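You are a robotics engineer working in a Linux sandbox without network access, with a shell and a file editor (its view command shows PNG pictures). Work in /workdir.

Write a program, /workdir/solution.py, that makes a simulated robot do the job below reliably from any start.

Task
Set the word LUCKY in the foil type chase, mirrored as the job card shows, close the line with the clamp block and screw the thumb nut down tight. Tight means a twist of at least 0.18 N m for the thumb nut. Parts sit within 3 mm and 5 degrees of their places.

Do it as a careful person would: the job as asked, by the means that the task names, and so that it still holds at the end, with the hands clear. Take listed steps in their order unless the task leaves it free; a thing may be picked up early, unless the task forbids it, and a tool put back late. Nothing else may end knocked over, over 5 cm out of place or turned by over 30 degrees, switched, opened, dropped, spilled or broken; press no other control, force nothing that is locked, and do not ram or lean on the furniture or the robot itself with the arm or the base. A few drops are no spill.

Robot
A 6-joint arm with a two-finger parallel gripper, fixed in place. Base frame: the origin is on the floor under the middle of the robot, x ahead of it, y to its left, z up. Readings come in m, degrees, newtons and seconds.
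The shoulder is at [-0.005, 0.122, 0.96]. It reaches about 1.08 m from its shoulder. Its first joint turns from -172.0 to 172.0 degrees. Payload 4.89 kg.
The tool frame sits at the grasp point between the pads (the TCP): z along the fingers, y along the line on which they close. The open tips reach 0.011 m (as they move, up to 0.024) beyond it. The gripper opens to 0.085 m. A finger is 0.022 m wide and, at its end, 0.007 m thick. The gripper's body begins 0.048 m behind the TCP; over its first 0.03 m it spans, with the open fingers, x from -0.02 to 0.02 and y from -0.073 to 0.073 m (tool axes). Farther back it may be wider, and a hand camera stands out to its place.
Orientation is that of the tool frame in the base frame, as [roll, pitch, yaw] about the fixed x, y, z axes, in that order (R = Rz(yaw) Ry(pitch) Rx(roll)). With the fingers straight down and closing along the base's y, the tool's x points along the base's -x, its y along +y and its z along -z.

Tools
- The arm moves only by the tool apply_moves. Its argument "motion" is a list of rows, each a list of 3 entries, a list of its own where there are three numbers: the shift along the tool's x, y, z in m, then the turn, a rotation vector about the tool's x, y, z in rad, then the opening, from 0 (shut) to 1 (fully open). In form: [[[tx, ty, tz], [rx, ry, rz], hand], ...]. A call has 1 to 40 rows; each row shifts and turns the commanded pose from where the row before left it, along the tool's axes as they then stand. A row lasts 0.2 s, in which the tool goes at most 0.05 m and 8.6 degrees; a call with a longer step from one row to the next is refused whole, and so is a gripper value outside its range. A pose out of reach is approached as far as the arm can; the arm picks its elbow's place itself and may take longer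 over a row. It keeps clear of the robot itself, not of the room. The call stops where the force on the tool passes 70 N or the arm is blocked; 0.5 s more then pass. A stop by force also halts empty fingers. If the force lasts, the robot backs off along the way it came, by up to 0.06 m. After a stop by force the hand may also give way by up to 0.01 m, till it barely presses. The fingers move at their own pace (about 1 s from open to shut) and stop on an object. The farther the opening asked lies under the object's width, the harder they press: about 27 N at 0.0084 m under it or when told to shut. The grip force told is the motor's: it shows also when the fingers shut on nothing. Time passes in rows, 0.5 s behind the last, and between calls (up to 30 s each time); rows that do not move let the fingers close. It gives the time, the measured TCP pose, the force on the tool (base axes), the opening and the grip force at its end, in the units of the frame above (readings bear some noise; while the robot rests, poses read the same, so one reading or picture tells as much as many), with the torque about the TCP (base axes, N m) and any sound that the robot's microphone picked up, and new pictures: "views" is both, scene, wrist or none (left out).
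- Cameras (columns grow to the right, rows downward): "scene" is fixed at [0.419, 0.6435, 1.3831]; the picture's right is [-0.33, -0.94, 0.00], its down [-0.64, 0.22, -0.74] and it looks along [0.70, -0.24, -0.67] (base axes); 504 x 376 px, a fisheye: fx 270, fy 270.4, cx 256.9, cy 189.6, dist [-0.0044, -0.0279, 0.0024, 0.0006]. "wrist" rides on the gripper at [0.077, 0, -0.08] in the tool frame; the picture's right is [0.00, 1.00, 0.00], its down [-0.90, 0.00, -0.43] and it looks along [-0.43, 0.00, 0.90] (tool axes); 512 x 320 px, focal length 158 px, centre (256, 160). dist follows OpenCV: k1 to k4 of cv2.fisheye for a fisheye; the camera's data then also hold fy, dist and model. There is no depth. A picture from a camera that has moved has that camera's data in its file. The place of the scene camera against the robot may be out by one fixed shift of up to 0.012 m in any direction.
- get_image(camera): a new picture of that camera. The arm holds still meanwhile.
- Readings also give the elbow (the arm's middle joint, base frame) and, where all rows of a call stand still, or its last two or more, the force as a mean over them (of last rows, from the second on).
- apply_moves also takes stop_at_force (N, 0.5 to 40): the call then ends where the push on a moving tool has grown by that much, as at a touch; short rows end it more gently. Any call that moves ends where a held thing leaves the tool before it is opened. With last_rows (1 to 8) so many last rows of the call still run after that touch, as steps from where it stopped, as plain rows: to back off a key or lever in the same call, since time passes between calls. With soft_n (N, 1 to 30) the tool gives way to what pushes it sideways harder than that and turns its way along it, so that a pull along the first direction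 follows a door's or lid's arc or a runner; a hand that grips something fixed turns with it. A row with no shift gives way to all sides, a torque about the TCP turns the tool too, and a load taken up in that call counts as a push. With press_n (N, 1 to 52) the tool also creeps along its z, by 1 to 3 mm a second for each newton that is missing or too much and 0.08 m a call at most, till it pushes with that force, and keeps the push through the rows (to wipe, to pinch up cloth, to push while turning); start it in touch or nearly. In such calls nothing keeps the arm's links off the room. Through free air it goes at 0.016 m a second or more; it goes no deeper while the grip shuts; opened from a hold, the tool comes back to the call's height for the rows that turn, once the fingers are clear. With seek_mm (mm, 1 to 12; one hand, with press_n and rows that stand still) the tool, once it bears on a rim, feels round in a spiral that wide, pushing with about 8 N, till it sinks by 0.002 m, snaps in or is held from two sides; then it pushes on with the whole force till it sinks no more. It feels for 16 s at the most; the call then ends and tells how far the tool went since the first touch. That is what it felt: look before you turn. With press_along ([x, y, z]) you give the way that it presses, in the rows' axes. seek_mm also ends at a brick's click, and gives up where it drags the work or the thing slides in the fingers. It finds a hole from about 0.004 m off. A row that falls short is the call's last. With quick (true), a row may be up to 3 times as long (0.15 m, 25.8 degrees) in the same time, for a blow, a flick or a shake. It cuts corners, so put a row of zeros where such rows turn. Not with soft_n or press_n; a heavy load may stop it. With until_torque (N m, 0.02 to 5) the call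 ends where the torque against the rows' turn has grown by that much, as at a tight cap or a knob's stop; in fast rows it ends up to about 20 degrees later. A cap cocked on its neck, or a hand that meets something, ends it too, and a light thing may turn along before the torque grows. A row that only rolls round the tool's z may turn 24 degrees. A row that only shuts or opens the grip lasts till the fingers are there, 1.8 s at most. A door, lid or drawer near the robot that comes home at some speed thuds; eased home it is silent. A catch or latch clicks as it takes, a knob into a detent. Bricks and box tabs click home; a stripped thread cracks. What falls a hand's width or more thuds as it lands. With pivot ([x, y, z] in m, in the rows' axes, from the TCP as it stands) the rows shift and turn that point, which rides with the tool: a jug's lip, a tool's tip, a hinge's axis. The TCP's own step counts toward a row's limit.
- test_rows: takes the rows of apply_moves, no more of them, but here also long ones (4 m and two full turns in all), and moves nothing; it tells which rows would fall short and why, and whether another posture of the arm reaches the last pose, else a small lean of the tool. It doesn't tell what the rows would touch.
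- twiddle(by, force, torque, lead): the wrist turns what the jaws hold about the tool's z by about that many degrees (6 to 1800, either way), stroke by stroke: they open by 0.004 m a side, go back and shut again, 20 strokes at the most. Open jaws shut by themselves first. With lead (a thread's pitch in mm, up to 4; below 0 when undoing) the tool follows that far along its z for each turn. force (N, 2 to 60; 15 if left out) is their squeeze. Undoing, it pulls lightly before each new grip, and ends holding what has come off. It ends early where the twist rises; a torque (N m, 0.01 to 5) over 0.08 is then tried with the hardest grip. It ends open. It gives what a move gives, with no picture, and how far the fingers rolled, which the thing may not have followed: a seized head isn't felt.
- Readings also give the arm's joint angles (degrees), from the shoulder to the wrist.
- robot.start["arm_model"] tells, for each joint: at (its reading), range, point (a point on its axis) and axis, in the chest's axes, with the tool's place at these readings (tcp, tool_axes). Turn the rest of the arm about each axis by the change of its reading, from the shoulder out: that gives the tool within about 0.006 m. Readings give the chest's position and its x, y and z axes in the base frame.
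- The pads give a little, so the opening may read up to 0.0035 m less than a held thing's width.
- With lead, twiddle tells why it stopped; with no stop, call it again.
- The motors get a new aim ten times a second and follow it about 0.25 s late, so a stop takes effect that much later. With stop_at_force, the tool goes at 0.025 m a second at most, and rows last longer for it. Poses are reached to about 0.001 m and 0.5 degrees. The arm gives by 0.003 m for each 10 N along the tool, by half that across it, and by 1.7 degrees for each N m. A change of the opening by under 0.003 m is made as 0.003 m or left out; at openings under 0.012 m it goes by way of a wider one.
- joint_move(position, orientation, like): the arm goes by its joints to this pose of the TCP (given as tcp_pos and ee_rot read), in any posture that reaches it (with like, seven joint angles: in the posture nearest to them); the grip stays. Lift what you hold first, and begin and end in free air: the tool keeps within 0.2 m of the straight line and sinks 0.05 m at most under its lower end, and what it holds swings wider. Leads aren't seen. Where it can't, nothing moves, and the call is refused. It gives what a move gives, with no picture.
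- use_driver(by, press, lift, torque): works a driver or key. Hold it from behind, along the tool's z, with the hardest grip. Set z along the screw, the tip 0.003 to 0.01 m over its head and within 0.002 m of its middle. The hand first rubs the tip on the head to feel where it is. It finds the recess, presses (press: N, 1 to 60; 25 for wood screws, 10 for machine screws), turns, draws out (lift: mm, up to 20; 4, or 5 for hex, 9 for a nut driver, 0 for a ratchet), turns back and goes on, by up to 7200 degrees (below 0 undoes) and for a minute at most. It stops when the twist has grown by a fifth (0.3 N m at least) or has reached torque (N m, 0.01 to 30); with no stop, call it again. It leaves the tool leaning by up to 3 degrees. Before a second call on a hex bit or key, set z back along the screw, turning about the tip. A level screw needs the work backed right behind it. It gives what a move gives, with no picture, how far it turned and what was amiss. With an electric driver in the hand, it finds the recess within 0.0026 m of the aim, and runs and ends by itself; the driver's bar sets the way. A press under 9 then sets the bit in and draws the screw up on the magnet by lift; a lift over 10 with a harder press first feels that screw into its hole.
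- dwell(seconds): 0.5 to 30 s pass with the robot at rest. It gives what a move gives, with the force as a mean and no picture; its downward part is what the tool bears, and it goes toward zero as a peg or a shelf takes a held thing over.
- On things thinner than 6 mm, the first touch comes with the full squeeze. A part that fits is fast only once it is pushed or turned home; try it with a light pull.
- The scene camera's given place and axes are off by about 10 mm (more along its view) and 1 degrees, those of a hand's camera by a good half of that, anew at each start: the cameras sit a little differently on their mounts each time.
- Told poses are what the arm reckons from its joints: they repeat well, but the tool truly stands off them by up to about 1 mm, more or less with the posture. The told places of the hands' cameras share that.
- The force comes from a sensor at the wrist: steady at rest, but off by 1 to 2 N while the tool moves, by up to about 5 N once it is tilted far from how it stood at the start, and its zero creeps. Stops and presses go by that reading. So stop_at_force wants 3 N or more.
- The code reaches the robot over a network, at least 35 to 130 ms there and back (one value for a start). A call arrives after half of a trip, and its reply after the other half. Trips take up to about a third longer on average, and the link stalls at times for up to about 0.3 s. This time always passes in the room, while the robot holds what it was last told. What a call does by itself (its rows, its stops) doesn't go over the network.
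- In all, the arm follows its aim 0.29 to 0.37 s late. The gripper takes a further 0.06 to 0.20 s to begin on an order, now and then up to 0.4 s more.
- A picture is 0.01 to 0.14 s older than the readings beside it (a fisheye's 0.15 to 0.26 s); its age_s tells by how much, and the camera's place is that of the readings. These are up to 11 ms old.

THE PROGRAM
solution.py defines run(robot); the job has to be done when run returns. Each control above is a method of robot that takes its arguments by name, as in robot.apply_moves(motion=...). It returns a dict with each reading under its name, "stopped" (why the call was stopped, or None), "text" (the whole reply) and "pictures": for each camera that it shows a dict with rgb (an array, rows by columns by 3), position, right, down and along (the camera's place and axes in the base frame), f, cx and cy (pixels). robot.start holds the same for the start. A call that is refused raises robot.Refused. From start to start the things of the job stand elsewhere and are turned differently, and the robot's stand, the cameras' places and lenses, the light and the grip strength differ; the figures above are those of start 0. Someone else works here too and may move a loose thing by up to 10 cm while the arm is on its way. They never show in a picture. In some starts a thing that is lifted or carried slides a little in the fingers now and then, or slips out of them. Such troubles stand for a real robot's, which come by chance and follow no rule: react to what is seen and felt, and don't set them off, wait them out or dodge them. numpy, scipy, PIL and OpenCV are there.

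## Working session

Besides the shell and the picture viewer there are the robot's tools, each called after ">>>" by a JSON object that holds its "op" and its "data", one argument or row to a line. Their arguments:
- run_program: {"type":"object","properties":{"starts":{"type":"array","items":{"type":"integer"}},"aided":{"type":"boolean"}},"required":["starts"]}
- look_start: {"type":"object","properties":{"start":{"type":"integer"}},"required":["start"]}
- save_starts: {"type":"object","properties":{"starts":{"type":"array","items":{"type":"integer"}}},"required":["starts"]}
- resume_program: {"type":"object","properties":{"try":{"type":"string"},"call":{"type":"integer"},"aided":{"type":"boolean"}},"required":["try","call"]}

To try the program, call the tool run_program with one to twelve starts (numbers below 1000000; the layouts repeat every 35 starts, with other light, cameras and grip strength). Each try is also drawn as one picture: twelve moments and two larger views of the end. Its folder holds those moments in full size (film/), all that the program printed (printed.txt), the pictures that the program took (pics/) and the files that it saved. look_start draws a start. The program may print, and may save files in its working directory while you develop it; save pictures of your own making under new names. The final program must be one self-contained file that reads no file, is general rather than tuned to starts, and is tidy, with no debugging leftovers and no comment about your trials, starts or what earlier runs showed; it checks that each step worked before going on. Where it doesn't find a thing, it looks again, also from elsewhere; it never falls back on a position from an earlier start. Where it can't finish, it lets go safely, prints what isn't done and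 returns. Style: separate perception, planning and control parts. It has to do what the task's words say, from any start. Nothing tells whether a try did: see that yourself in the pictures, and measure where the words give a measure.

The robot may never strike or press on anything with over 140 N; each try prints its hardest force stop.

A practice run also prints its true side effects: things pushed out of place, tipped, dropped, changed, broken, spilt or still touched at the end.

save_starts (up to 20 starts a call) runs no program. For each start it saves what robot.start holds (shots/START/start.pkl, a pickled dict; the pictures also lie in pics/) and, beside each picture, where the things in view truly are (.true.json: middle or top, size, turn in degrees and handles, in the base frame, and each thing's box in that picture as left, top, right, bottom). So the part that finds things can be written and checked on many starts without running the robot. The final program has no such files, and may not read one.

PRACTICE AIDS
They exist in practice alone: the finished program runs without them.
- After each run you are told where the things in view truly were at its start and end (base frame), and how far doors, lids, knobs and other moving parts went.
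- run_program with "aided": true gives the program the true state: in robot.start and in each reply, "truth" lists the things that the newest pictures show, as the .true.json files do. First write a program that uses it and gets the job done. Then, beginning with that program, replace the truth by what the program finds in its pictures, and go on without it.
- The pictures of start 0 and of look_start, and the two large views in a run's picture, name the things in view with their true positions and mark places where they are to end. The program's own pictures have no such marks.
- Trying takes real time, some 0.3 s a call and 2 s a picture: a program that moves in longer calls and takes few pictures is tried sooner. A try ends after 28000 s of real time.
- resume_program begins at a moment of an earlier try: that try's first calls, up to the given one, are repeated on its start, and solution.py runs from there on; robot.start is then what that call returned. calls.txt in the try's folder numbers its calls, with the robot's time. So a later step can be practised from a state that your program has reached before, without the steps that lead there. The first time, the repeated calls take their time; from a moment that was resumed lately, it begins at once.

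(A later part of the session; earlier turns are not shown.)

```bash
cd /workdir && wc -l src/*.py && cat src/h_job.py
```

```text
  193 src/a_parts.py
  196 src/b_camera.py
  186 src/c_shapes.py
   87 src/c_tglyph.py
  231 src/d_find.py
  267 src/f_plan.py
   83 src/g_control.py
  439 src/h_job.py
   36 src/z_debug.py
 1718 total

# ======================================================================== the job

ATTEMPTS = 16               # for each part
SETTING_GAP = 5 * MM        # a type is lowered this far clear of the line, then slid up to it


class GiveUp(Exception):
    """The job cannot be finished."""


class Lookout:
    """Takes the camera round, and knows where the chase and the parts are."""

    def __init__(self, arm):
        self.arm = arm
        self.mount = Mount()
        self.chase = None
        self.seated = []            # the parts that are in their places
        self.overviews = []
        self.last_place = {}
        self.close_views = []

    def view(self):
        return View(self.arm.reading, self.mount)

    def path_to(self, pose):
        return over_the_top(self.arm.aim, pose, self.mount.bench_z + TRAVEL_HEIGHT)

    def look_from(self, poses):
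        """A picture from the first of the poses that is in reach, or None."""
        for pose in poses:
            path = self.path_to(pose)
            if within_arms_length(pose) and self.arm.can_reach(path):
                if not self.arm.move(*path, look=True):
                    return self.view()
        return None

    def look_at(self, target, distance, unlike=()):
        """A picture of the target along a line of sight that differs from those of some views."""
        return self.look_from(
            pose for pose in viewpoints(target, distance, self.mount.bench_z)
            if all(angle_between(pose.to_world(CAMERA_IN_HAND) - target, view.camera.p - target) > 20
                   for view in unlike))

    def sweep(self, toward):
        return filter(None, (self.look_from([pose]) for pose in lookouts(toward)))

    def survey(self):
        """Finds the chase, calibrates the camera over it and takes in its surroundings."""
        for view in self.sweep(bench_middle(self.view())):
            rough, score = spot_chase(view, view.hand.p, 0.42)
            if score > 0.42 and self.survey_around(rough):
                return
        raise GiveUp('the chase was not found')

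    def survey_around(self, rough):
        views = list(filter(None, (self.look_from([pose]) for pose in calibration_poses(rough.p))))
        if len(views) < 3:
            return False
        calibrate(self.mount, views, rough.p)
        rough, score = max((spot_chase(view, rough.p, 0.16) for view in views), key=lambda f: f[1])
        if score < 0.5:
            return False
        self.chase = settle_chase(views, rough)
        learn_wood(self.mount, views, self.chase)
        trace('wood', self.mount.wood_warmth)  #DBG
        wide = [self.look_at(self.chase.to_world((x, 0, 0)), distance)
                for x, distance in ((0.2, 0.3), (-0.25, 0.21))]
        self.overviews = list(filter(None, wide))
        calibrate(self.mount, views + self.overviews, rough.p)
        self.chase = settle_chase(views, upright((*rough.p[:2], self.mount.bench_z), rough.yaw))
        return self.mount.known

    def seated_poses(self):
        return {part: self.chase @ seat(part) for part in self.seated}

    def follow_chase(self, in_the_way):
        """Updates the chase's pose from the newest picture; False if that took further looks."""
        view = self.view().without({**self.seated_poses(), **in_the_way})
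        pose = fit_outline([view], chase_outline, self.chase)
        score = support(view, chase_outline, pose)
        trace('follow', self.chase.to_local(pose.p) * 1000, wrap(pose.yaw - self.chase.yaw), score)  #DBG
        if score > 0.45:
            self.chase = pose
            return True
        views = []
        for _ in range(3):
            views += filter(None, [self.look_at(self.chase.p, 0.26, views)])
            rough, score = spot_chase(views[-1], self.chase.p, 0.25) if views else (None, 0)
            if score > 0.42:
                turned = 180 * (abs(wrap(rough.yaw - self.chase.yaw)) > 90)
                self.chase = fit_outline(views, chase_outline, rough @ upright((0, 0, 0), turned))
                return False
        raise GiveUp('the chase was lost from sight')

    def search_views(self, part):
        """Pictures in which to search for a part, each with the place to search around."""
        home = self.chase.to_world((-0.25 if part.letter else 0.2, 0, 0))
        if part not in self.last_place:
            yield from ((view, home) for view in self.overviews[::-1 if part.letter else 1])
        centre, distance = self.last_place.get(part, home), 0.22 if part.letter else 0.27
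        around = [centre + turn(Z, self.chase.yaw + k * 90) @ (0.14, 0, 0) for k in range(4)]
        for place in (centre, *around, self.chase.p, home):
            yield self.look_at(np.append(place[:2], self.mount.bench_z), distance), place
        yield from ((view, view.hand.p) for view in self.sweep(centre))

    def sightings(self, view, forms, place, radius):
        if forms[0] is BLOCK:
            view = view.without(self.seated_poses())
        found = sightings(view, forms, place, radius, self.chase)
        trace('sightings', forms[0].name, [(s.pose.p.round(3) * 1000, s.form.tipped, round(float(s.score), 2)) for s in found])  #DBG
        return found

    def locate(self, part):
        """A sighting of the part from close by. Once approached, it may have fallen over."""
        forms = forms_of(part) if part in self.last_place else [part]
        misses = []
        for view, place in self.search_views(part):
            candidates = self.sightings(view, forms, place, 0.3) if view else []
            for rough in sorted(candidates, key=lambda s: 2 * apart(s.pose.p, place) - s.score):
                tries = sum(apart(rough.pose.p, miss) < 0.025 for miss in misses)
                if rough.score > (0.25 if len(forms) > 1 else 0.35) and tries < (2 if rough.score > 0.97 else 1):
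                    found = self.close_in(forms, rough.pose.p)
                    if found:
                        self.last_place[part] = found.pose.p
                        return found
                    misses.append(rough.pose.p)
        raise GiveUp(f'the {part.name} was not found')

    def close_in(self, forms, place):
        """Looks from one side after another until the pictures agree on the part."""
        views, seen, solved = [], [], None
        while len(views) - len(seen) < 2 and len(seen) < 4:
            view = self.look_at(place, 0.16, views[-3:])
            if view is None:
                break
            views.append(view)
            found = likeliest(self.sightings(view, forms, place, 0.14), place)
            if not found or (found.form.letter and read_letter(view, found.pose) is not found.form):
                if not seen or seen[-1][1].form.letter:
                    continue
                found = seen[-1][1]
            if apart(found.pose.p, place) > 0.025:
                seen, solved = [], None
            place = found.pose.p
            seen.append((view, found))
            if len(seen) > 1:
                solved = triangulate(forms, seen)
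                if solved.score < 0.3 or is_sunk_in(self.chase, solved.form, solved.pose):
                    return None
                self.close_views = [view for view, _ in seen]
                if solved.score > (0.85 if len(seen) == 2 else 0.68) and self.orient(solved):
                    return solved
        return solved if solved and solved.score > 0.55 and self.orient(solved) else None

    def orient(self, found):
        """Settles which way round the part lies; False if the pictures leave it open."""
        form = found.form
        if form is BLOCK:
            sign = sum(hole_sign(view, found.pose) for view in self.close_views)
            trace('hole', sign)  #DBG
            found.pose = found.pose @ upright((0, 0, 0), 180 * (sign < 0))
            return abs(sign) > 0.2
        if form.fallen_from is NUT:
            found.tip_yaws = range(0, 360, 30) if form.is_round else (0,)
        elif form.fallen_from is BLOCK:
            found.tip_yaws = (0, 180)
        elif form.fallen_from:
            found.tip_yaws = self.letter_sides(form, found.pose)
        return True

    def letter_sides(self, form, pose):
        """The sides of a fallen type on which its letter may be, from a look at each."""
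        patterns = {}
        for yaw in range(0, 360, 90):
            view = self.look_from(viewpoint(pose.p, pose.yaw + yaw, distance, lean)
                                  for distance, lean in ((0.2, -28), (0.19, -15)))
            if view:
                patterns[yaw] = side_pattern(view, form, pose, yaw)
        trace('sides', patterns)  #DBG
        if max(patterns.values(), default=0) > 0.13:
            return (max(patterns, key=patterns.get),)
        return [yaw for yaw in range(0, 360, 90) if yaw not in patterns] or list(patterns)

    def track(self, form, expected):
        """The part's pose near where it is expected in the newest picture, or None."""
        if form.tipped == ASKEW:
            return expected
        view = self.view()
        pose = refine([view], form, expected, (0, 1) if form.is_round else ON_BENCH)
        score = likeness(view, form, pose)
        trace('track', form.name, expected.to_local(pose.p) * 1000, wrap(pose.yaw - expected.yaw), score)  #DBG
        return pose if score > (0.3 if form.fallen_from else 0.5) else None

    def see_in_place(self, part):
        """Whether the newest picture shows the part in its place in the chase."""
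        view, place = self.view(), self.chase @ seat(part)
        pose = refine([view], part, place)
        trace('seated', part.name, place.to_local(pose.p) * 1000, wrap(pose.yaw - place.yaw), likeness(view, part, pose))  #DBG
        return likeness(view, part, pose) > 0.45 and self.is_in_place(part, pose)

    def is_in_place(self, part, pose):
        error = (self.chase @ seat(part)).inverse() @ pose
        return np.linalg.norm(error.p) < 2.2 * MM and (part is NUT or abs(error.yaw) < 3.5)

    def confirm(self, part):
        """Looks, if need be from several sides, whether the part is in its place."""
        views = []
        for _ in range(3):
            if self.follow_chase({part: self.chase @ seat(part)}) and self.see_in_place(part):
                return True
            views += filter(None, [self.look_at((self.chase @ seat(part)).p, 0.18, views)])
        return False


class Setter:
    """Picks the parts up and seats them."""

    def __init__(self, robot):
        self.arm = Arm(robot)
        self.eyes = Lookout(self.arm)
        self.load, self.picked_at = None, None
        self.pads_middle = 0.0      # along the tool's y, as the camera sees it

    def can_deliver(self, load, start, target, lead=()):
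        path = [*load.path(start, target, self.eyes.mount.bench_z), load.hand_at(target)]
        return all(map(within_arms_length, path)) and self.arm.can_reach([*lead, *path])

    def targets(self, load, pose, use):
        """Where a part that is taken up at a pose may be put down."""
        eyes = self.eyes
        if use == SEAT:
            return [eyes.chase @ seat(load.form)]
        views = eyes.overviews + eyes.close_views
        spots = free_spots(views, (pose.p + eyes.chase.p) / 2, eyes.mount.bench_z)
        return tipped_rests(load, spots, views) if use == TIP else level_rests(load, spots, pose.yaw)

    def can_use(self, found, grasp):
        """Whether the arm can both reach the part with this grasp and take it on."""
        pose = found.pose
        hand, load = pose @ grasp.hand, Load(found.form, grasp.hand.inverse(), grasp.width)
        fetch = self.eyes.path_to(hand.shifted(0.04 * pose.R[:, 2])) + [hand]
        return self.arm.can_reach(fetch) and any(self.can_deliver(load, pose, target, fetch)
                                                 for target in self.targets(load, pose, grasp.use))

    def plan(self, sighting, blocked, wary):
        """The shape to take hold of, and the best grasp of it that is not yet ruled out."""
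        underside = sighting.pose.p[2] - sighting.form.half[2]
        for found in (sighting, *envelopes(sighting)):
            grasps = handy_grasps(found)
            if wary and underside < self.eyes.mount.bench_z + MM:
                grasps = uncluttered_first(grasps, found, self.eyes.close_views)
            for grasp in grasps:
                if (not is_ruled_out(found.pose @ grasp.hand, grasp.opening, blocked)
                        and self.can_use(found, grasp)):
                    trace('plan', found.form.name, found.form.tipped, found.pose.p * 1000, round(found.pose.tilt), grasp.use, grasp.hand.p * 1000, wrap(grasp.hand.yaw + 180), np.degrees(np.arcsin(grasp.hand.R[2, 0])), grasp.opening)  #DBG
                    return found, grasp
        raise GiveUp(f'the {sighting.form.name} cannot be reached')

    def withdraw(self, opening, way=Z):
        self.arm.move(opening=opening)
        self.load = None
        self.arm.move(self.arm.aim.shifted(0.045 * way), pace=0.015, look=True)

    def let_go(self):
        self.withdraw(max(self.load.width + 2 * PLAYS[0], self.arm.opening))

    def pick(self, found, grasp):
        """Takes hold of the part. Returns what the hold is good for, or None if there is none."""
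        arm, up = self.arm, found.pose.R[:, 2]
        above = (found.pose @ grasp.hand).shifted(0.04 * up)
        if arm.move(*self.eyes.path_to(above), opening=grasp.opening, look=True):
            return None
        pose = self.eyes.track(found.form, found.pose)
        if pose is None:
            return None
        hand = pose @ grasp.hand @ Pose(-self.pads_middle * Y)
        arm.move(hand.shifted(0.033 * up))
        short = arm.feel(hand, 6, pace=3 * MM)
        trace('pick', short * 1000)  #DBG
        if short < grasp.depth - LEAST_OVERLAP:
            use = grasp.use if short < 2 * MM else MOVE
            if short >= 2 * MM:
                arm.move(arm.aim.shifted(MM * up))
            arm.move(opening=0)
            width = arm.reading['opening']
            if 10 * MM < width < grasp.width + 5 * MM:
                middle = arm.pose.to_local(pose.p) * (1, 0, 1) + self.pads_middle * Y
                self.load = Load(found.form, Pose(middle, grasp.hand.R.T), width)
                self.picked_at = pose
                return use if abs(width - grasp.width) < (3 if use == SEAT else 5) * MM else MOVE
        self.withdraw(grasp.opening, up)
        return None

    def still_holds(self):
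        """False once the load has slipped out; it is then sought under the hand."""
        if self.load:
            self.eyes.last_place[self.load.form.whole] = (self.arm.pose @ self.load.pose).p
            if not self.arm.holds(self.load.width):
                trace('SLIPPED', self.load.form.name, self.arm.pose.p * 1000)  #DBG
                self.let_go()
        return self.load is not None

    def carry(self, target):
        """Takes the load over a target pose; False if it slipped out on the way."""
        arm, load = self.arm, self.load
        arm.move(*load.path(arm.aim @ load.pose, target, self.eyes.mount.bench_z), pace=0.025, look=True)
        return self.still_holds()

    def put_aside(self, use=MOVE):
        """Sets the load down on bare bench, level or tipped over, or else where it came from."""
        arm, load = self.arm, self.load
        for target in (*self.targets(load, arm.aim @ load.pose, use), self.picked_at):
            if not self.can_deliver(load, arm.aim @ load.pose, target):
                continue
            if not self.carry(target):
                return
            short = arm.feel(load.hand_at(target).shifted(-12 * MM * Z), 5, pace=3 * MM)
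            trace('aside', use, target.p * 1000, short * 1000)  #DBG
            if not self.still_holds():
                return
            if 2 * MM < short < 20 * MM:
                break
        self.let_go()

    def sight_in(self):
        """Measures the load in the hand; False for a type whose letter does not show there."""
        view, load = self.eyes.view(), self.load
        found = sight_held(view, load.form, view.hand @ load.pose)
        trace('inhand', load.form.name, (view.hand.to_local(found.pose.p) - load.pose.p) * 1000, np.degrees(rotvec(view.hand.R.T @ found.pose.R @ load.pose.R.T)), found.score)  #DBG
        if found.score < 0.5:
            return found.score > 0.1 or not load.form.letter
        load.pose = view.hand.inverse() @ found.pose
        self.pads_middle = float(np.clip(load.pose.p[1], -2 * MM, 2 * MM))
        return True

    def lower(self):
        """Lowers the load into the chase, a type a little clear of the line; False if it fails."""
        arm, eyes, load = self.arm, self.eyes, self.load
        place = seat(load.form).shifted(SETTING_GAP * X if load.form.letter else 0)
        for dx, dy in ((0, 0), (0, 0), (0, 0.7), (0, -0.7), (-1.2, 0), (1.2, 0), (-2.4, 0), (2.4, 0)):
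            if not (self.carry(eyes.chase @ place) and self.sight_in()):
                return False
            if not eyes.follow_chase({load.form: arm.pose @ load.pose}):
                continue
            hand = load.hand_at(eyes.chase @ place.shifted((dx * MM, dy * MM, 0)))
            arm.move(hand.shifted(0.032 * Z), pace=0.01)
            if not self.still_holds():
                return False
            arm.feel(hand.shifted(-3 * MM * Z), 5)
            touch = arm.pose.p[2] - hand.p[2]
            trace('lower', load.form.name, dx, dy, 'err', eyes.chase.R.T @ (arm.pose.p - hand.p) * 1000, wrap(arm.pose.yaw - hand.yaw), 'T', eyes.chase.R.T @ arm.reading['wrist_torque'])  #DBG
            if load.form is NUT and arm.holds(load.width):
                arm.seek()
                trace('seek', eyes.chase.R.T @ (arm.pose.p - hand.p) * 1000)  #DBG
            if not self.still_holds():
                return False
            if has_landed(load.form, touch, arm.pose.p[2] - hand.p[2]):
                return True
            if load.form is BLOCK and abs(touch - STUD_LENGTH) < 5 * MM:
                load.pose = load.pose @ Pose((STUD_LENGTH - touch) * Z)     # felt on the stud's end
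        return False

    def push_home(self):
        """Slides the load toward the head of the line until it meets it."""
        arm, way = self.arm, -self.eyes.chase.R[:, 0]
        arm.move(arm.aim.shifted(1.2 * MM * Z))
        reach = SETTING_GAP + 5 * MM if self.load.form.letter else 2 * MM
        short = arm.feel(arm.aim.shifted(reach * way), 4, pace=MM)
        trace('push', (reach - short) * 1000, self.eyes.chase.R.T @ arm.reading['force'])  #DBG

    def tighten(self):
        """Screws the held nut down. If it binds early or not at all, undoes it again."""
        run = 0
        for _ in range(4):
            rolled, tight = self.arm.screw(720)
            run += rolled
            trace('screw', run, tight, self.arm.pose.p * 1000)  #DBG
            if tight:
                break
        if tight and run > LEAST_RUN:
            return True
        self.arm.screw(-min(run + 360, 1800))
        return False

    def fasten(self):
        """Brings the lowered load home and lets it go; True if it is then in its place."""
        part = self.load.form
        if part is NUT:
            tight = self.tighten()
            self.let_go()
            return tight
        self.push_home()
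        self.let_go()
        self.eyes.see_in_place(part)  #DBG
        return part is BLOCK or self.eyes.confirm(part)     # the block only sinks over the stud

    def install(self, part):
        """Finds, picks up and seats a part, and tries again until it is in its place."""
        blocked, wary = [], True
        for _ in range(ATTEMPTS):
            found = self.eyes.locate(part)
            if found.form in (*LINE, BLOCK) and self.eyes.is_in_place(part, found.pose):
                return
            found, grasp = self.plan(found, blocked, wary)
            use = self.pick(found, grasp)
            if use is None:
                blocked.append((found.pose @ grasp.hand, grasp.opening))
            elif use == SEAT and self.lower() and self.fasten():
                return
            elif self.load:
                self.put_aside(TIP if use == TIP else MOVE)
                wary = False
        raise GiveUp(f'the {part.name} could not be seated')

    def stand_clear(self):
        if self.load and self.still_holds():
            self.put_aside()
        lift = raised(self.arm.aim, self.eyes.mount.bench_z + 0.16)
        if self.arm.can_reach([lift]):
            self.arm.move(lift)


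def run(robot):
    setter = Setter(robot)
    steps = [*LINE, BLOCK, NUT]
    try:
        setter.eyes.survey()
        for part in steps:
            setter.install(part)
            setter.eyes.seated.append(part)
        amiss = ', '.join(part.name for part in (NUT, *LINE) if not setter.eyes.confirm(part))
        print(f'Not seen in place at the end: {amiss}.' if amiss
              else 'Done: the word is set, the line closed and the nut tight.')
    except (GiveUp, robot.Refused) as reason:
        left = ', '.join(part.name for part in steps if part not in setter.eyes.seated)
        print(f'Not done: {left} ({reason}).')
    setter.stand_clear()
```

```bash
cd /workdir && cat src/g_control.py && cat src/a_parts.py
```

```text
# ======================================================================== control

class Arm:
    """Sends paths as rows. Its aim is the commanded pose, reckoned from rows and readings."""

    def __init__(self, robot):
        self.robot = robot
        self.opening = FULL_OPENING
        self.note(robot.start)

    def note(self, reading, aim=None):
        self.reading = reading
        self.pose = measured_pose(reading)
        self.aim = aim or self.pose

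    def route(self, goals, pace):
        return route(self.aim, goals, self.reading['joint angles'][-1], pace)

    def rows(self, poses):
        """Rows as the robot rounds them, and the pose at which they end."""
        rows, aim = [], self.aim
        for pose in poses:
            step = aim.inverse() @ pose
            shift, spin = step.p.round(4), rotvec(step.R).round(3)
            rows.append([shift.tolist(), spin.tolist(), self.opening / FULL_OPENING])
            aim = aim.nudged(np.append(shift, spin))
        return rows, aim

    def can_reach(self, goals):
        poses = self.route(goals, 0.1)
        keep = np.linspace(len(poses) - 1, 0, min(len(poses), 40)).round().astype(int)[::-1]
        rows, _ = self.rows([poses[k] for k in keep] or [self.aim])
        try:
            return not self.robot.test_rows(motion=rows).get('would fall short')
        except self.robot.Refused:
            return False

    def move(self, *goals, opening=None, pace=0.045, look=False, **options):
        """Goes through the goals; returns None, or why it stopped short."""
        self.opening = self.opening if opening is None else opening
        poses = self.route(goals, pace)
        poses.append(poses[-1] if poses else self.aim)
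        while poses:
            batch, poses = poses[:40], poses[40:]
            rows, aim = self.rows(batch)
            start = self.aim
            views = 'wrist' if look and not poses else 'none'
            reading = self.robot.apply_moves(motion=rows, views=views, **options)
            self.note(reading, aim)
            stopped = reading['stopped'] or ('out of reach' in reading['text'] and 'out of reach')
            if stopped:
                self.aim = self.pose
                if 'stop_at_force' in options and 'measured one' not in reading['text']:
                    way = unit(aim.p - start.p)
                    self.aim = Pose(start.p + way * ((self.pose.p - start.p) @ way), aim.R)
                return stopped
        drift = self.aim.inverse() @ self.pose
        self.aim = self.aim.nudged(0.5 * np.append(drift.p, rotvec(drift.R)))
        return None

    def feel(self, goal, force, pace=2 * MM, look=False):
        """Moves straight and slowly until a touch; returns how far it stayed short."""
        way = unit(goal.p - self.aim.p)
        self.move(goal, pace=pace, look=look, stop_at_force=force)
        return float((goal.p - self.pose.p) @ way)

    def holds(self, width):
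        return abs(self.reading['opening'] - width) < 3.5 * MM

    def seek(self):
        """Bears down on what is under the held part and feels round for a hole."""
        rows, _ = self.rows([self.aim] * 5)
        down = self.aim.R.T @ -Z
        self.note(self.robot.apply_moves(motion=rows, press_n=8, seek_mm=3,
                                         press_along=down.round(3).tolist()))

    def screw(self, degrees):
        """Turns what the jaws hold; returns how far they rolled, and whether it came tight."""
        self.note(self.robot.twiddle(by=degrees, force=15, torque=NUT_TORQUE,
                                     lead=float(np.copysign(THREAD_PITCH / MM, degrees))))
        self.opening = self.reading['opening']
        return self.reading['fingers rolled'], 'torque asked' in (self.reading['stopped'] or '')
"""Set LUCKY in the foil type chase, close the line with the clamp block, tighten the nut.

Sections: geometry, the parts, perception, planning, control, the job.
Lengths are in metres and angles in degrees unless a name says otherwise.
"""
import copy
from dataclasses import dataclass
from functools import lru_cache
import itertools

import cv2
import numpy as np
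from scipy.ndimage import map_coordinates
from scipy.optimize import least_squares
from scipy.spatial.transform import Rotation

# ======================================================================== geometry

MM = 0.001
X, Y, Z = np.eye(3)


def turn(axis, degrees):
    return Rotation.from_rotvec(np.asarray(axis, float) * np.radians(degrees)).as_matrix()


def rotvec(matrix):
    return Rotation.from_matrix(matrix).as_rotvec()


def wrap(degrees, period=360.0):
    return (degrees + period / 2) % period - period / 2


def unit(vector):
    return vector / max(np.linalg.norm(vector), 1e-9)


def heading(vector):
    return float(np.degrees(np.arctan2(vector[1], vector[0])))


def angle_between(a, b):
    return float(np.degrees(np.arccos(np.clip(unit(a) @ unit(b), -1, 1))))


def apart(a, b):
    """Distance between two points as seen from above."""
    return float(np.hypot(a[0] - b[0], a[1] - b[1]))


class Pose:
    """A rigid frame: origin p and axes R."""

    def __init__(self, p=(0, 0, 0), R=np.eye(3)):
        self.p, self.R = np.array(p, float), np.array(R, float)

    def __matmul__(self, other):
        return Pose(self.p + self.R @ other.p, self.R @ other.R)

    def inverse(self):
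        return Pose(-self.R.T @ self.p, self.R.T)

    def to_world(self, points):
        return np.asarray(points) @ self.R.T + self.p

    def to_local(self, points):
        return (np.asarray(points) - self.p) @ self.R

    def shifted(self, shift):
        return Pose(self.p + shift, self.R)

    def nudged(self, step):
        """Moved by a shift and a rotation vector (rad), both in its own axes."""
        return self @ Pose(step[:3], Rotation.from_rotvec(step[3:6]).as_matrix())

    @property
    def yaw(self):
        return wrap(heading(self.R[:, 1]) - 90)

    @property
    def tilt(self):
        return angle_between(self.R[:, 2], Z)


def upright(position, yaw):
    return Pose(position, turn(Z, yaw))


def hand_axes(yaw, lean=0.0):
    """Fingers down and tool x along yaw; a positive lean points the fingers that way too."""
    return turn(Z, yaw) @ np.diag([1.0, -1.0, -1.0]) @ turn(Y, lean)


def box_corners(low, high):
    return np.array([(x, y, z) for x in (low[0], high[0]) for y in (low[1], high[1])
                     for z in (low[2], high[2])])


# ======================================================================== the parts

ASKEW = 45      # in place of a tipping angle: the shape is only a level box round the part


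@dataclass(frozen=True)
class Part:
    """A loose part. Its frame is at its middle, z up; a type's letter stands along +y."""
    name: str
    size: tuple
    letter: str = ''
    fallen_from: 'Part' = None      # set where this is the shape of a part that has fallen over
    tipped: int = 0                 # by so much about y

    @property
    def half(self):
        return np.array(self.size) / 2

    @property
    def whole(self):
        return self.fallen_from or self

    @property
    def is_round(self):
        return self.whole is NUT and self.tipped != 90

    def corners(self, pose):
        return pose.to_world(box_corners(-self.half, self.half))


def arc(x, y, rx, ry, start, end):
    angles = np.radians(np.linspace(start, end, 17))
    return list(zip(x + rx * np.cos(angles), y + ry * np.sin(angles)))


# Body width and the middle lines of the mirrored letter's strokes, in mm.
FONT = {
    'L': (17, [[(5.2, 8.9), (5.2, -8.9), (-5.2, -8.9)]]),
    'U': (20, [[(-6.4, 9.0), *arc(0, -2.4, 6.4, 6.6, 180, 360), (6.4, 9.0)]]),
    'C': (19, [arc(-1.0, 0, 6.6, 8.7, -132, 132)]),
    'K': (21, [[(6.7, 9.2), (6.7, -9.2)], [(-6.7, 9.2), (6.7, -2.6)], [(1.5, 2.0), (-6.7, -9.2)]]),
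    'Y': (22, [[(-7.4, 9.3), (0, -0.8), (7.4, 9.3)], [(0, -0.8), (0, -9.3)]]),
    'T': (18, [[(-6.0, 9.0), (6.0, 9.0)], [(0, 9.0), (0, -9.3)]]),
    'V': (23, [[(-7.9, 9.2), (0, -9.0), (7.9, 9.2)]]),
}
TYPES = {letter: Part(f'letter {letter}', (width * MM, 25 * MM, 23 * MM), letter)
         for letter, (width, _) in FONT.items()}
RELIEF = 1.6 * MM                                       # of the letter over the type's shoulder
WORD = 'LUCKY'
LINE = [TYPES[letter] for letter in reversed(WORD)]     # mirrored: from the head wall on
BLOCK = Part('clamp block', (56 * MM, 25 * MM, 19 * MM))
NUT = Part('thumb nut', (28 * MM, 28 * MM, 16 * MM))
HOLE_X, HOLE_RADIUS = 12 * MM, 3.6 * MM                 # the hole in the block
KNURL_HEIGHT, HUB_RADIUS = 10.3 * MM, 6.5 * MM          # the nut's upper and lower part
THREAD_PITCH, NUT_TORQUE = 0.8 * MM, 0.3                # 0.18 N m counts as tight
LEAST_RUN = 1000                                        # a nut that binds sooner sits askew
NOMINAL_BENCH_Z = 0.85

# The chase's frame lies on the bench under the middle of its plate, x toward the stud.
FLOOR_Z, WALL_Z, STUD_Z = 16 * MM, 26 * MM, 41 * MM
HEAD_X, FOOT_X, STUD_X = -82.5 * MM, 76 * MM, 58.5 * MM
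CHANNEL_Y, STUD_RADIUS, STUD_LENGTH = 13.3 * MM, 2.4 * MM, 24.5 * MM


def seat(part):
    """Where a part belongs, in the chase's frame."""
    if part is NUT:
        return Pose((STUD_X, 0, FLOOR_Z + BLOCK.size[2] + NUT.half[2]))
    if part is BLOCK:
        return Pose((STUD_X - HOLE_X, 0, FLOOR_Z + BLOCK.half[2]))
    before = sum(other.size[0] for other in LINE[:LINE.index(part)])
    return Pose((HEAD_X + before + part.half[0], 0, FLOOR_Z + part.half[2]))


def forms_of(part):
    """The part upright, then the shapes that it shows lying on a side or upside down."""
    x, y, z = part.size
    if part is NUT:
        shapes = [((z, y, x), 90), (part.size, 180)]
    elif part is BLOCK:
        shapes = [((z, x, y), 90)]
    else:
        shapes = [((z - RELIEF, y, x), 90), ((z - RELIEF, x, y), 90), (part.size, 180)]
    return [part, *(Part(part.name, size, '', part, tipped) for size, tipped in shapes)]


# The gripper.
FULL_OPENING, FINGER_HALF_WIDTH = 0.085, 0.011


def tip_reach(opening):
    """How far the fingertips reach beyond the TCP."""
    return float(np.interp(opening, [0.025, 0.04, 0.06, 0.085], [0.0239, 0.0224, 0.0188, 0.0108]))
```

```bash
cd /workdir && cat src/z_debug.py && grep -n "twiddle" runs/023_start22/log.txt | cut -c1-900 | head -20; ls runs/023_start22
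```

```text
import pickle as _pickle, time as _time
np.set_printoptions(suppress=True, precision=2, linewidth=220)
_LOG = open('log.txt', 'w')
_SHOTS = []
_print = print
def trace(*a):
    _print(*[round(float(x), 3) if isinstance(x, (float, np.floating)) else x for x in a], file=_LOG, flush=True)
def print(*a):
    trace('PRINT', *a); _print(*a)
class _Recorder:
    def __init__(s, robot):
        s._r = robot; s.start = robot.start; s.Refused = robot.Refused; s.n = 0
        _SHOTS.append({**robot.start, 'pictures': {'wrist': robot.start['pictures']['wrist']}} if 'wrist' in (robot.start.get('pictures') or {}) else robot.start)
    def __getattr__(s, name):
        def call(**kw):
            s.n += 1
            l = getattr(s._r, name)(**kw)
            if name == 'test_rows':
                if l.get('would fall short'): trace('   #%d test_rows' % s.n, str(l.get('would fall short'))[:110])
                return l
            pic = ''
            if l.get('pictures'): pic = 'PIC%d' % len(_SHOTS); _SHOTS.append(l)
            extra = [('FSTOP' if 'as much as was asked' in x else x[:90]) for x in l['text'].split('\n') if x.split(':')[0] not in ('mean force','time','tcp_pos','ee_rot','force','wrist_torque','opening','grasp_force','joint angles','elbow','chest position','chest axes',"joints allow a turn about the tool's z of") and 'picture' not in x]
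            trace('   #%d' % s.n, name[:5], len(kw.get('motion', [])), 't', l['time'], np.array(l['tcp_pos']) * 1000, np.array(l['ee_rot']), 'F', np.array(l['force']), 'T', np.array(l['wrist_torque']), 'op', round(l['opening'] * 1000, 1), pic, *extra)
            return l
        return call
_run = run
def run(robot):
    t = _time.process_time()
    try:
        _run(_Recorder(robot))
    except Exception:
        import traceback; trace(traceback.format_exc()); raise
    finally:
        trace('cpu', _time.process_time() - t)
        _pickle.dump(_SHOTS, open('shots.pkl', 'wb'))
calls.txt
film
film.png
log.txt
pics
printed.txt
shots.pkl
solution.py
```

```bash
cd /workdir && cat src/f_plan.py
```

```text
# ======================================================================== planning

BASE_AXIS = np.array([0.06, 0, 0])
SHOULDER, WRIST_LENGTH = np.array([0.06, 0, 0.96]), 0.242
EASY_REACH, FULL_REACH = 0.88, 0.908    # from the shoulder to the wrist
CAMERA_IN_HAND = np.array([0.077, 0, -0.08])
CLEAR_SIGHT = turn(Y, -15) @ Z          # a line of sight well clear of the fingers, in tool axes
TRAVEL_HEIGHT = 0.105                   # of the empty hand's TCP over the bench
CARRY_HEIGHT = 0.062                    # of a carried part's underside
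TIPPING_LEAN = 56
PLAYS = (6 * MM, 2.5 * MM)              # between each open pad and the part
LEAST_OVERLAP = 4.5 * MM                # of the pads over the part


def facing(point):
    """The hand's yaw that puts the camera on the robot's side of a point."""
    return heading(BASE_AXIS - point)


def viewpoint(target, yaw, distance, lean=0.0):
    axes = hand_axes(yaw, lean)
    return Pose(target - axes @ (CLEAR_SIGHT * distance + CAMERA_IN_HAND), axes)


def raised(pose, z):
    return pose.shifted(Z * max(0.0, z - pose.p[2]))


def wrist_offset(hand):
    """From the shoulder to the wrist."""
    return hand.p - WRIST_LENGTH * hand.R[:, 2] - SHOULDER


def drawn_in(hand, *like):
    """The pose, brought toward the shoulder if it stretches the arm more than some others do."""
    stretch = max(EASY_REACH, *(np.linalg.norm(wrist_offset(other)) for other in like))
    offset = wrist_offset(hand)
    share = np.sqrt(max(stretch ** 2 - offset[2] ** 2, 0.01)) / np.hypot(*offset[:2])
    return hand.shifted(offset * (1, 1, 0) * min(0.0, share - 1))


def over_the_top(start, goal, z):
    return [drawn_in(raised(start, z), start), drawn_in(raised(goal, z), goal), goal]


def leg(start, goal, swing, pace):
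    """Poses a row apart up to a goal, on a way that swings by so much about the vertical."""
    tilt = rotvec(turn(Z, -swing) @ goal.R @ start.R.T)
    angle = abs(swing) + np.degrees(np.linalg.norm(tilt))
    least = int(np.ceil(max(np.linalg.norm(goal.p - start.p) / pace, angle / 8) - 0.001))
    for rows in itertools.count(least):
        poses = [drawn_in(Pose(start.p + (goal.p - start.p) * share,
                               turn(Z, swing * share) @ turn(tilt * share, np.degrees(1)) @ start.R),
                          start, goal) for share in np.linspace(0, 1, rows + 1)]
        if all(np.linalg.norm(b.p - a.p) < 1.01 * pace for a, b in zip(poses, poses[1:])):
            return poses[1:]


def route(start, goals, roll, pace):
    """Poses through the goals. Turns go the way that keeps the wrist's roll within its range."""
    poses = []
    for goal in goals:
        carried = roll + wrap(facing(goal.p) - facing(start.p))
        roll = wrap(carried - (goal.yaw - start.yaw))
        poses += leg(start, goal, carried - roll, pace)
        start = goal
    return poses


def lookouts(toward):
    """Poses on an arc from which to search the whole bench, beginning toward a point."""
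    for radius, side in ((0.62, 0), (0.72, 50)):
        for offset in (0, 25, -25, 50, -50, 75, -75):
            place = BASE_AXIS + turn(Z, facing(toward) + offset) @ (-radius, 0, 1.1)
            yield Pose(place, hand_axes(facing(place) + side))


def calibration_poses(centre):
    yaw = facing(centre)
    return [viewpoint(centre, yaw + side, distance, lean) for side, distance, lean in
            ((0, 0.28, 0), (75, 0.23, -14), (40, 0.2, 12), (-75, 0.24, 12), (-40, 0.19, -12))]


def viewpoints(target, distance, bench_z):
    """Poses from which to look at a target, beginning with the one right overhead."""
    yaw = facing(target)
    for side, lean in ((0, 15), (0, -15), (55, -10), (-55, -10), (0, -30), (150, 35), (-150, 35),
                       (45, -30), (-45, -30), (150, 45), (-150, 45), (90, 15), (-90, 15),
                       (130, 0), (-130, 0), (20, -42), (-20, -42)):
        for reach in np.arange(distance, 0.4, 0.01):
            pose = viewpoint(target, yaw + side, reach, lean)
            if pose.p[2] > bench_z + TRAVEL_HEIGHT:
                yield pose
                break


SEAT, MOVE, TIP = 'seat', 'move', 'tip'     # what a grasp is good for


@dataclass
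class Grasp:
    """The hand's pose in the part's frame, and how the part lies between the pads."""
    hand: Pose
    width: float
    depth: float
    opening: float
    use: str

    def footprint(self, ground):
        """Points under the open fingers, in the part's frame."""
        edge = self.opening / 2
        x, y = np.meshgrid(np.linspace(-1, 1, 7) * FINGER_HALF_WIDTH, edge + np.arange(0, 9, 2) * MM)
        points = np.column_stack([x.ravel(), y.ravel(), np.full(x.size, tip_reach(self.width))])
        points = self.hand.to_world(np.vstack([points, points * (1, -1, 1)]))
        return points * (1, 1, 0) + ground * Z


def pinch_depth(form, use):
    """How far the fingertips go under the part's top."""
    if form.tipped == ASKEW:
        return form.half[2] + 3 * MM
    if form.fallen_from:
        return 21 * MM if form.whole is NUT and not form.is_round else 14 * MM
    return 7 * MM if form is BLOCK and use == SEAT else 10.8 * MM


def pinch(form, yaw, lean, shift, play, use):
    """A grasp with the pads over the part's upper half, shifted along the part's x."""
    axes, depth = hand_axes(yaw, lean), pinch_depth(form, use)
    width = form.size[1] if yaw % 180 == 0 or form.is_round else form.size[0]
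    tips = np.array([shift, 0, form.half[2] - depth + FINGER_HALF_WIDTH * abs(axes[2, 0])])
    if form.whole is NUT and form.tipped == 180:
        tips += np.sign(axes[2, 0]) * 5 * MM * axes[:, 0] * (1, 1, 0)
    hand = Pose(tips - axes[:, 2] * tip_reach(width), axes)
    return Grasp(hand, width, depth, width + 2 * play, use)


def seating_grasps(part):
    """A type's head side is left free of the pads, so that it can be slid up to the line."""
    if part is NUT:
        yield from (pinch(part, yaw, 0, 0, play, SEAT) for play in PLAYS for yaw in range(0, 360, 30))
        return
    for lean, play, yaw in itertools.product((0, -10, 10, -18, 18, -25, 25), PLAYS, (0, 180)):
        if part is BLOCK:
            yield from (pinch(part, yaw, lean, shift, play, SEAT) for shift in (0, 10 * MM, -10 * MM))
        else:
            overhang = max(0.0, hand_axes(yaw, lean)[0, 2]) * 10 * MM
            yield pinch(part, yaw, lean, 12.5 * MM - part.half[0] + overhang, play, SEAT)


def moving_grasps(form):
    """Grasps that only serve to bring the part to a handier place."""
    yaws = range(0, 360, 30) if form.is_round else (0, 180, 90, 270)
    for lean, play, yaw in itertools.product((0, -15, 15, -25, 25, 35, 45, 55), PLAYS, yaws):
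        ends = (0, 16 * MM, -16 * MM) if form is BLOCK and yaw % 180 == 0 else (0,)
        yield from (pinch(form, yaw, lean, shift, play, MOVE) for shift in ends)


def tipping_grasps(form, yaws):
    """Grasps that lean back, so that leaning forward turns the side under the camera upward."""
    leans = (-24,) if form.is_round else (-24, -15, -8)
    return (pinch(form, yaw, lean, 0, play, TIP) for lean, play, yaw in itertools.product(leans, PLAYS, yaws))


def within_arms_length(hand):
    """A quick test of the distance from shoulder to wrist, short of a straight elbow."""
    return np.linalg.norm(wrist_offset(hand)) < FULL_REACH


def is_handy(hand):
    """Within reach, with neither the camera nor a side of the gripper low over the bench."""
    camera_side, finger_side, pointing = hand.R[2]
    return (within_arms_length(hand) and camera_side > -0.45 and abs(finger_side) < 0.45
            and pointing < -0.55)


def handy_grasps(found):
    """The grasps of a sighted part that the hand can take, in order of merit."""
    form, pose = found.form, found.pose
    if form.fallen_from:
        best = tipping_grasps(form, found.tip_yaws)
    else:
        best = seating_grasps(form) if pose.tilt < 5 else ()
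    return [grasp for grasp in (*best, *moving_grasps(form)) if is_handy(pose @ grasp.hand)]


def uncluttered_first(grasps, found, views):
    """The same grasps, beginning with those that have bare bench under the fingers."""
    def clutter(grasp):
        bare, seen = bare_ground(views, found.pose.to_world(grasp.footprint(-found.form.half[2])))
        return np.mean(seen & ~bare)

    views = [view.without({found.form: found.pose}) for view in views]
    shares = np.array([clutter(grasp) for grasp in grasps])
    return [grasps[k] for k in np.argsort(shares > shares.min(initial=1) + 0.1, kind='stable')]


def envelopes(found):
    """Level boxes round a part, for a level hand to take it by its edges as a last resort."""
    level_axis = min(found.pose.R.T[:2], key=lambda axis: abs(axis[2]))
    for yaw in (0, 45):
        frame = upright(found.pose.p, heading(level_axis) + yaw)
        size = np.abs(frame.R.T @ found.pose.R) @ found.form.size
        yield Sighting(Part(found.form.name, tuple(size), '', found.form.whole, ASKEW), frame, 0.0)


def is_ruled_out(hand, opening, blocked):
    """Whether the fingers would come down where they have met something before."""
    tips = tip_reach(opening) * Z
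    return any(abs(hand.R[:, 1] @ other.R[:, 1]) > 0.95 and opening > other_opening - MM
               and apart(hand.to_world(tips), other.to_world(tips)) < 8 * MM
               for other, other_opening in blocked)


def free_spots(views, near, bench_z):
    """Wide patches of bare wood within easy reach, the nearest first."""
    step = 4 * MM
    plane = plane_grid(near, bench_z, 0.5, step)
    bare = cv2.medianBlur(bare_ground(views, plane)[0].astype(np.uint8), 3)
    room = cv2.distanceTransform(bare, cv2.DIST_L2, 5) * step
    radius = np.linalg.norm((plane - BASE_AXIS)[..., :2], axis=2)
    merit = np.where((radius > 0.5) & (radius < 0.84) & (room > 0.04),
                     2 + 5 * np.minimum(room, 0.07) - np.linalg.norm(plane - near, axis=2), -9)
    return [plane[cell] for cell in peaks(merit, 6, 0.05 / step) if merit[cell] > 0]


@dataclass
class Load:
    """A part in the hand: its pose in the tool's frame and its width between the pads."""
    form: Part
    pose: Pose
    width: float

    def hand_at(self, target):
        return target @ self.pose.inverse()

    def drop(self, pose):
        """How far the part reaches under its middle at a pose."""
        return float(np.abs(pose.R[2]) @ self.form.half)

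    def path(self, start, target, bench_z):
        """Hand poses that take the part up and across until it hangs over a target pose."""
        z = max(bench_z + CARRY_HEIGHT + self.drop(target), target.p[2] + 0.015)
        return [self.hand_at(raised(start, z)), self.hand_at(Pose((*target.p[:2], z), target.R))]


def has_landed(part, touch, height):
    """Whether a part went in, by its height over its seat at the first touch and at the end."""
    if part is NUT:
        return height > max(2 * MM, touch - 3 * MM)     # beside the stud it sinks onto the block
    return height < 7 * MM


def level_rests(load, spots, yaw):
    return [upright(spot + load.form.half[2] * Z, yaw) for spot in spots]


def tipped_rests(load, spots, views):
    """Poses on an edge from which the part falls over, with room behind for the leaning hand."""
    rests = []
    for spot, side in itertools.product(spots[:4], (145, -145, 100, -100, 50, -50)):
        yaw = facing(spot) + side
        pose = Pose(spot, hand_axes(yaw, TIPPING_LEAN) @ load.pose.R)
        behind = upright(spot, yaw).to_world(plane_grid((-0.08, 0), 0, 0.07, 0.01))
        rests.append((bare_ground(views, behind)[0].mean(), pose.shifted(load.drop(pose) * Z)))
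    return [pose for _, pose in sorted(rests, key=lambda rest: -min(rest[0], 0.95))][:8]
```

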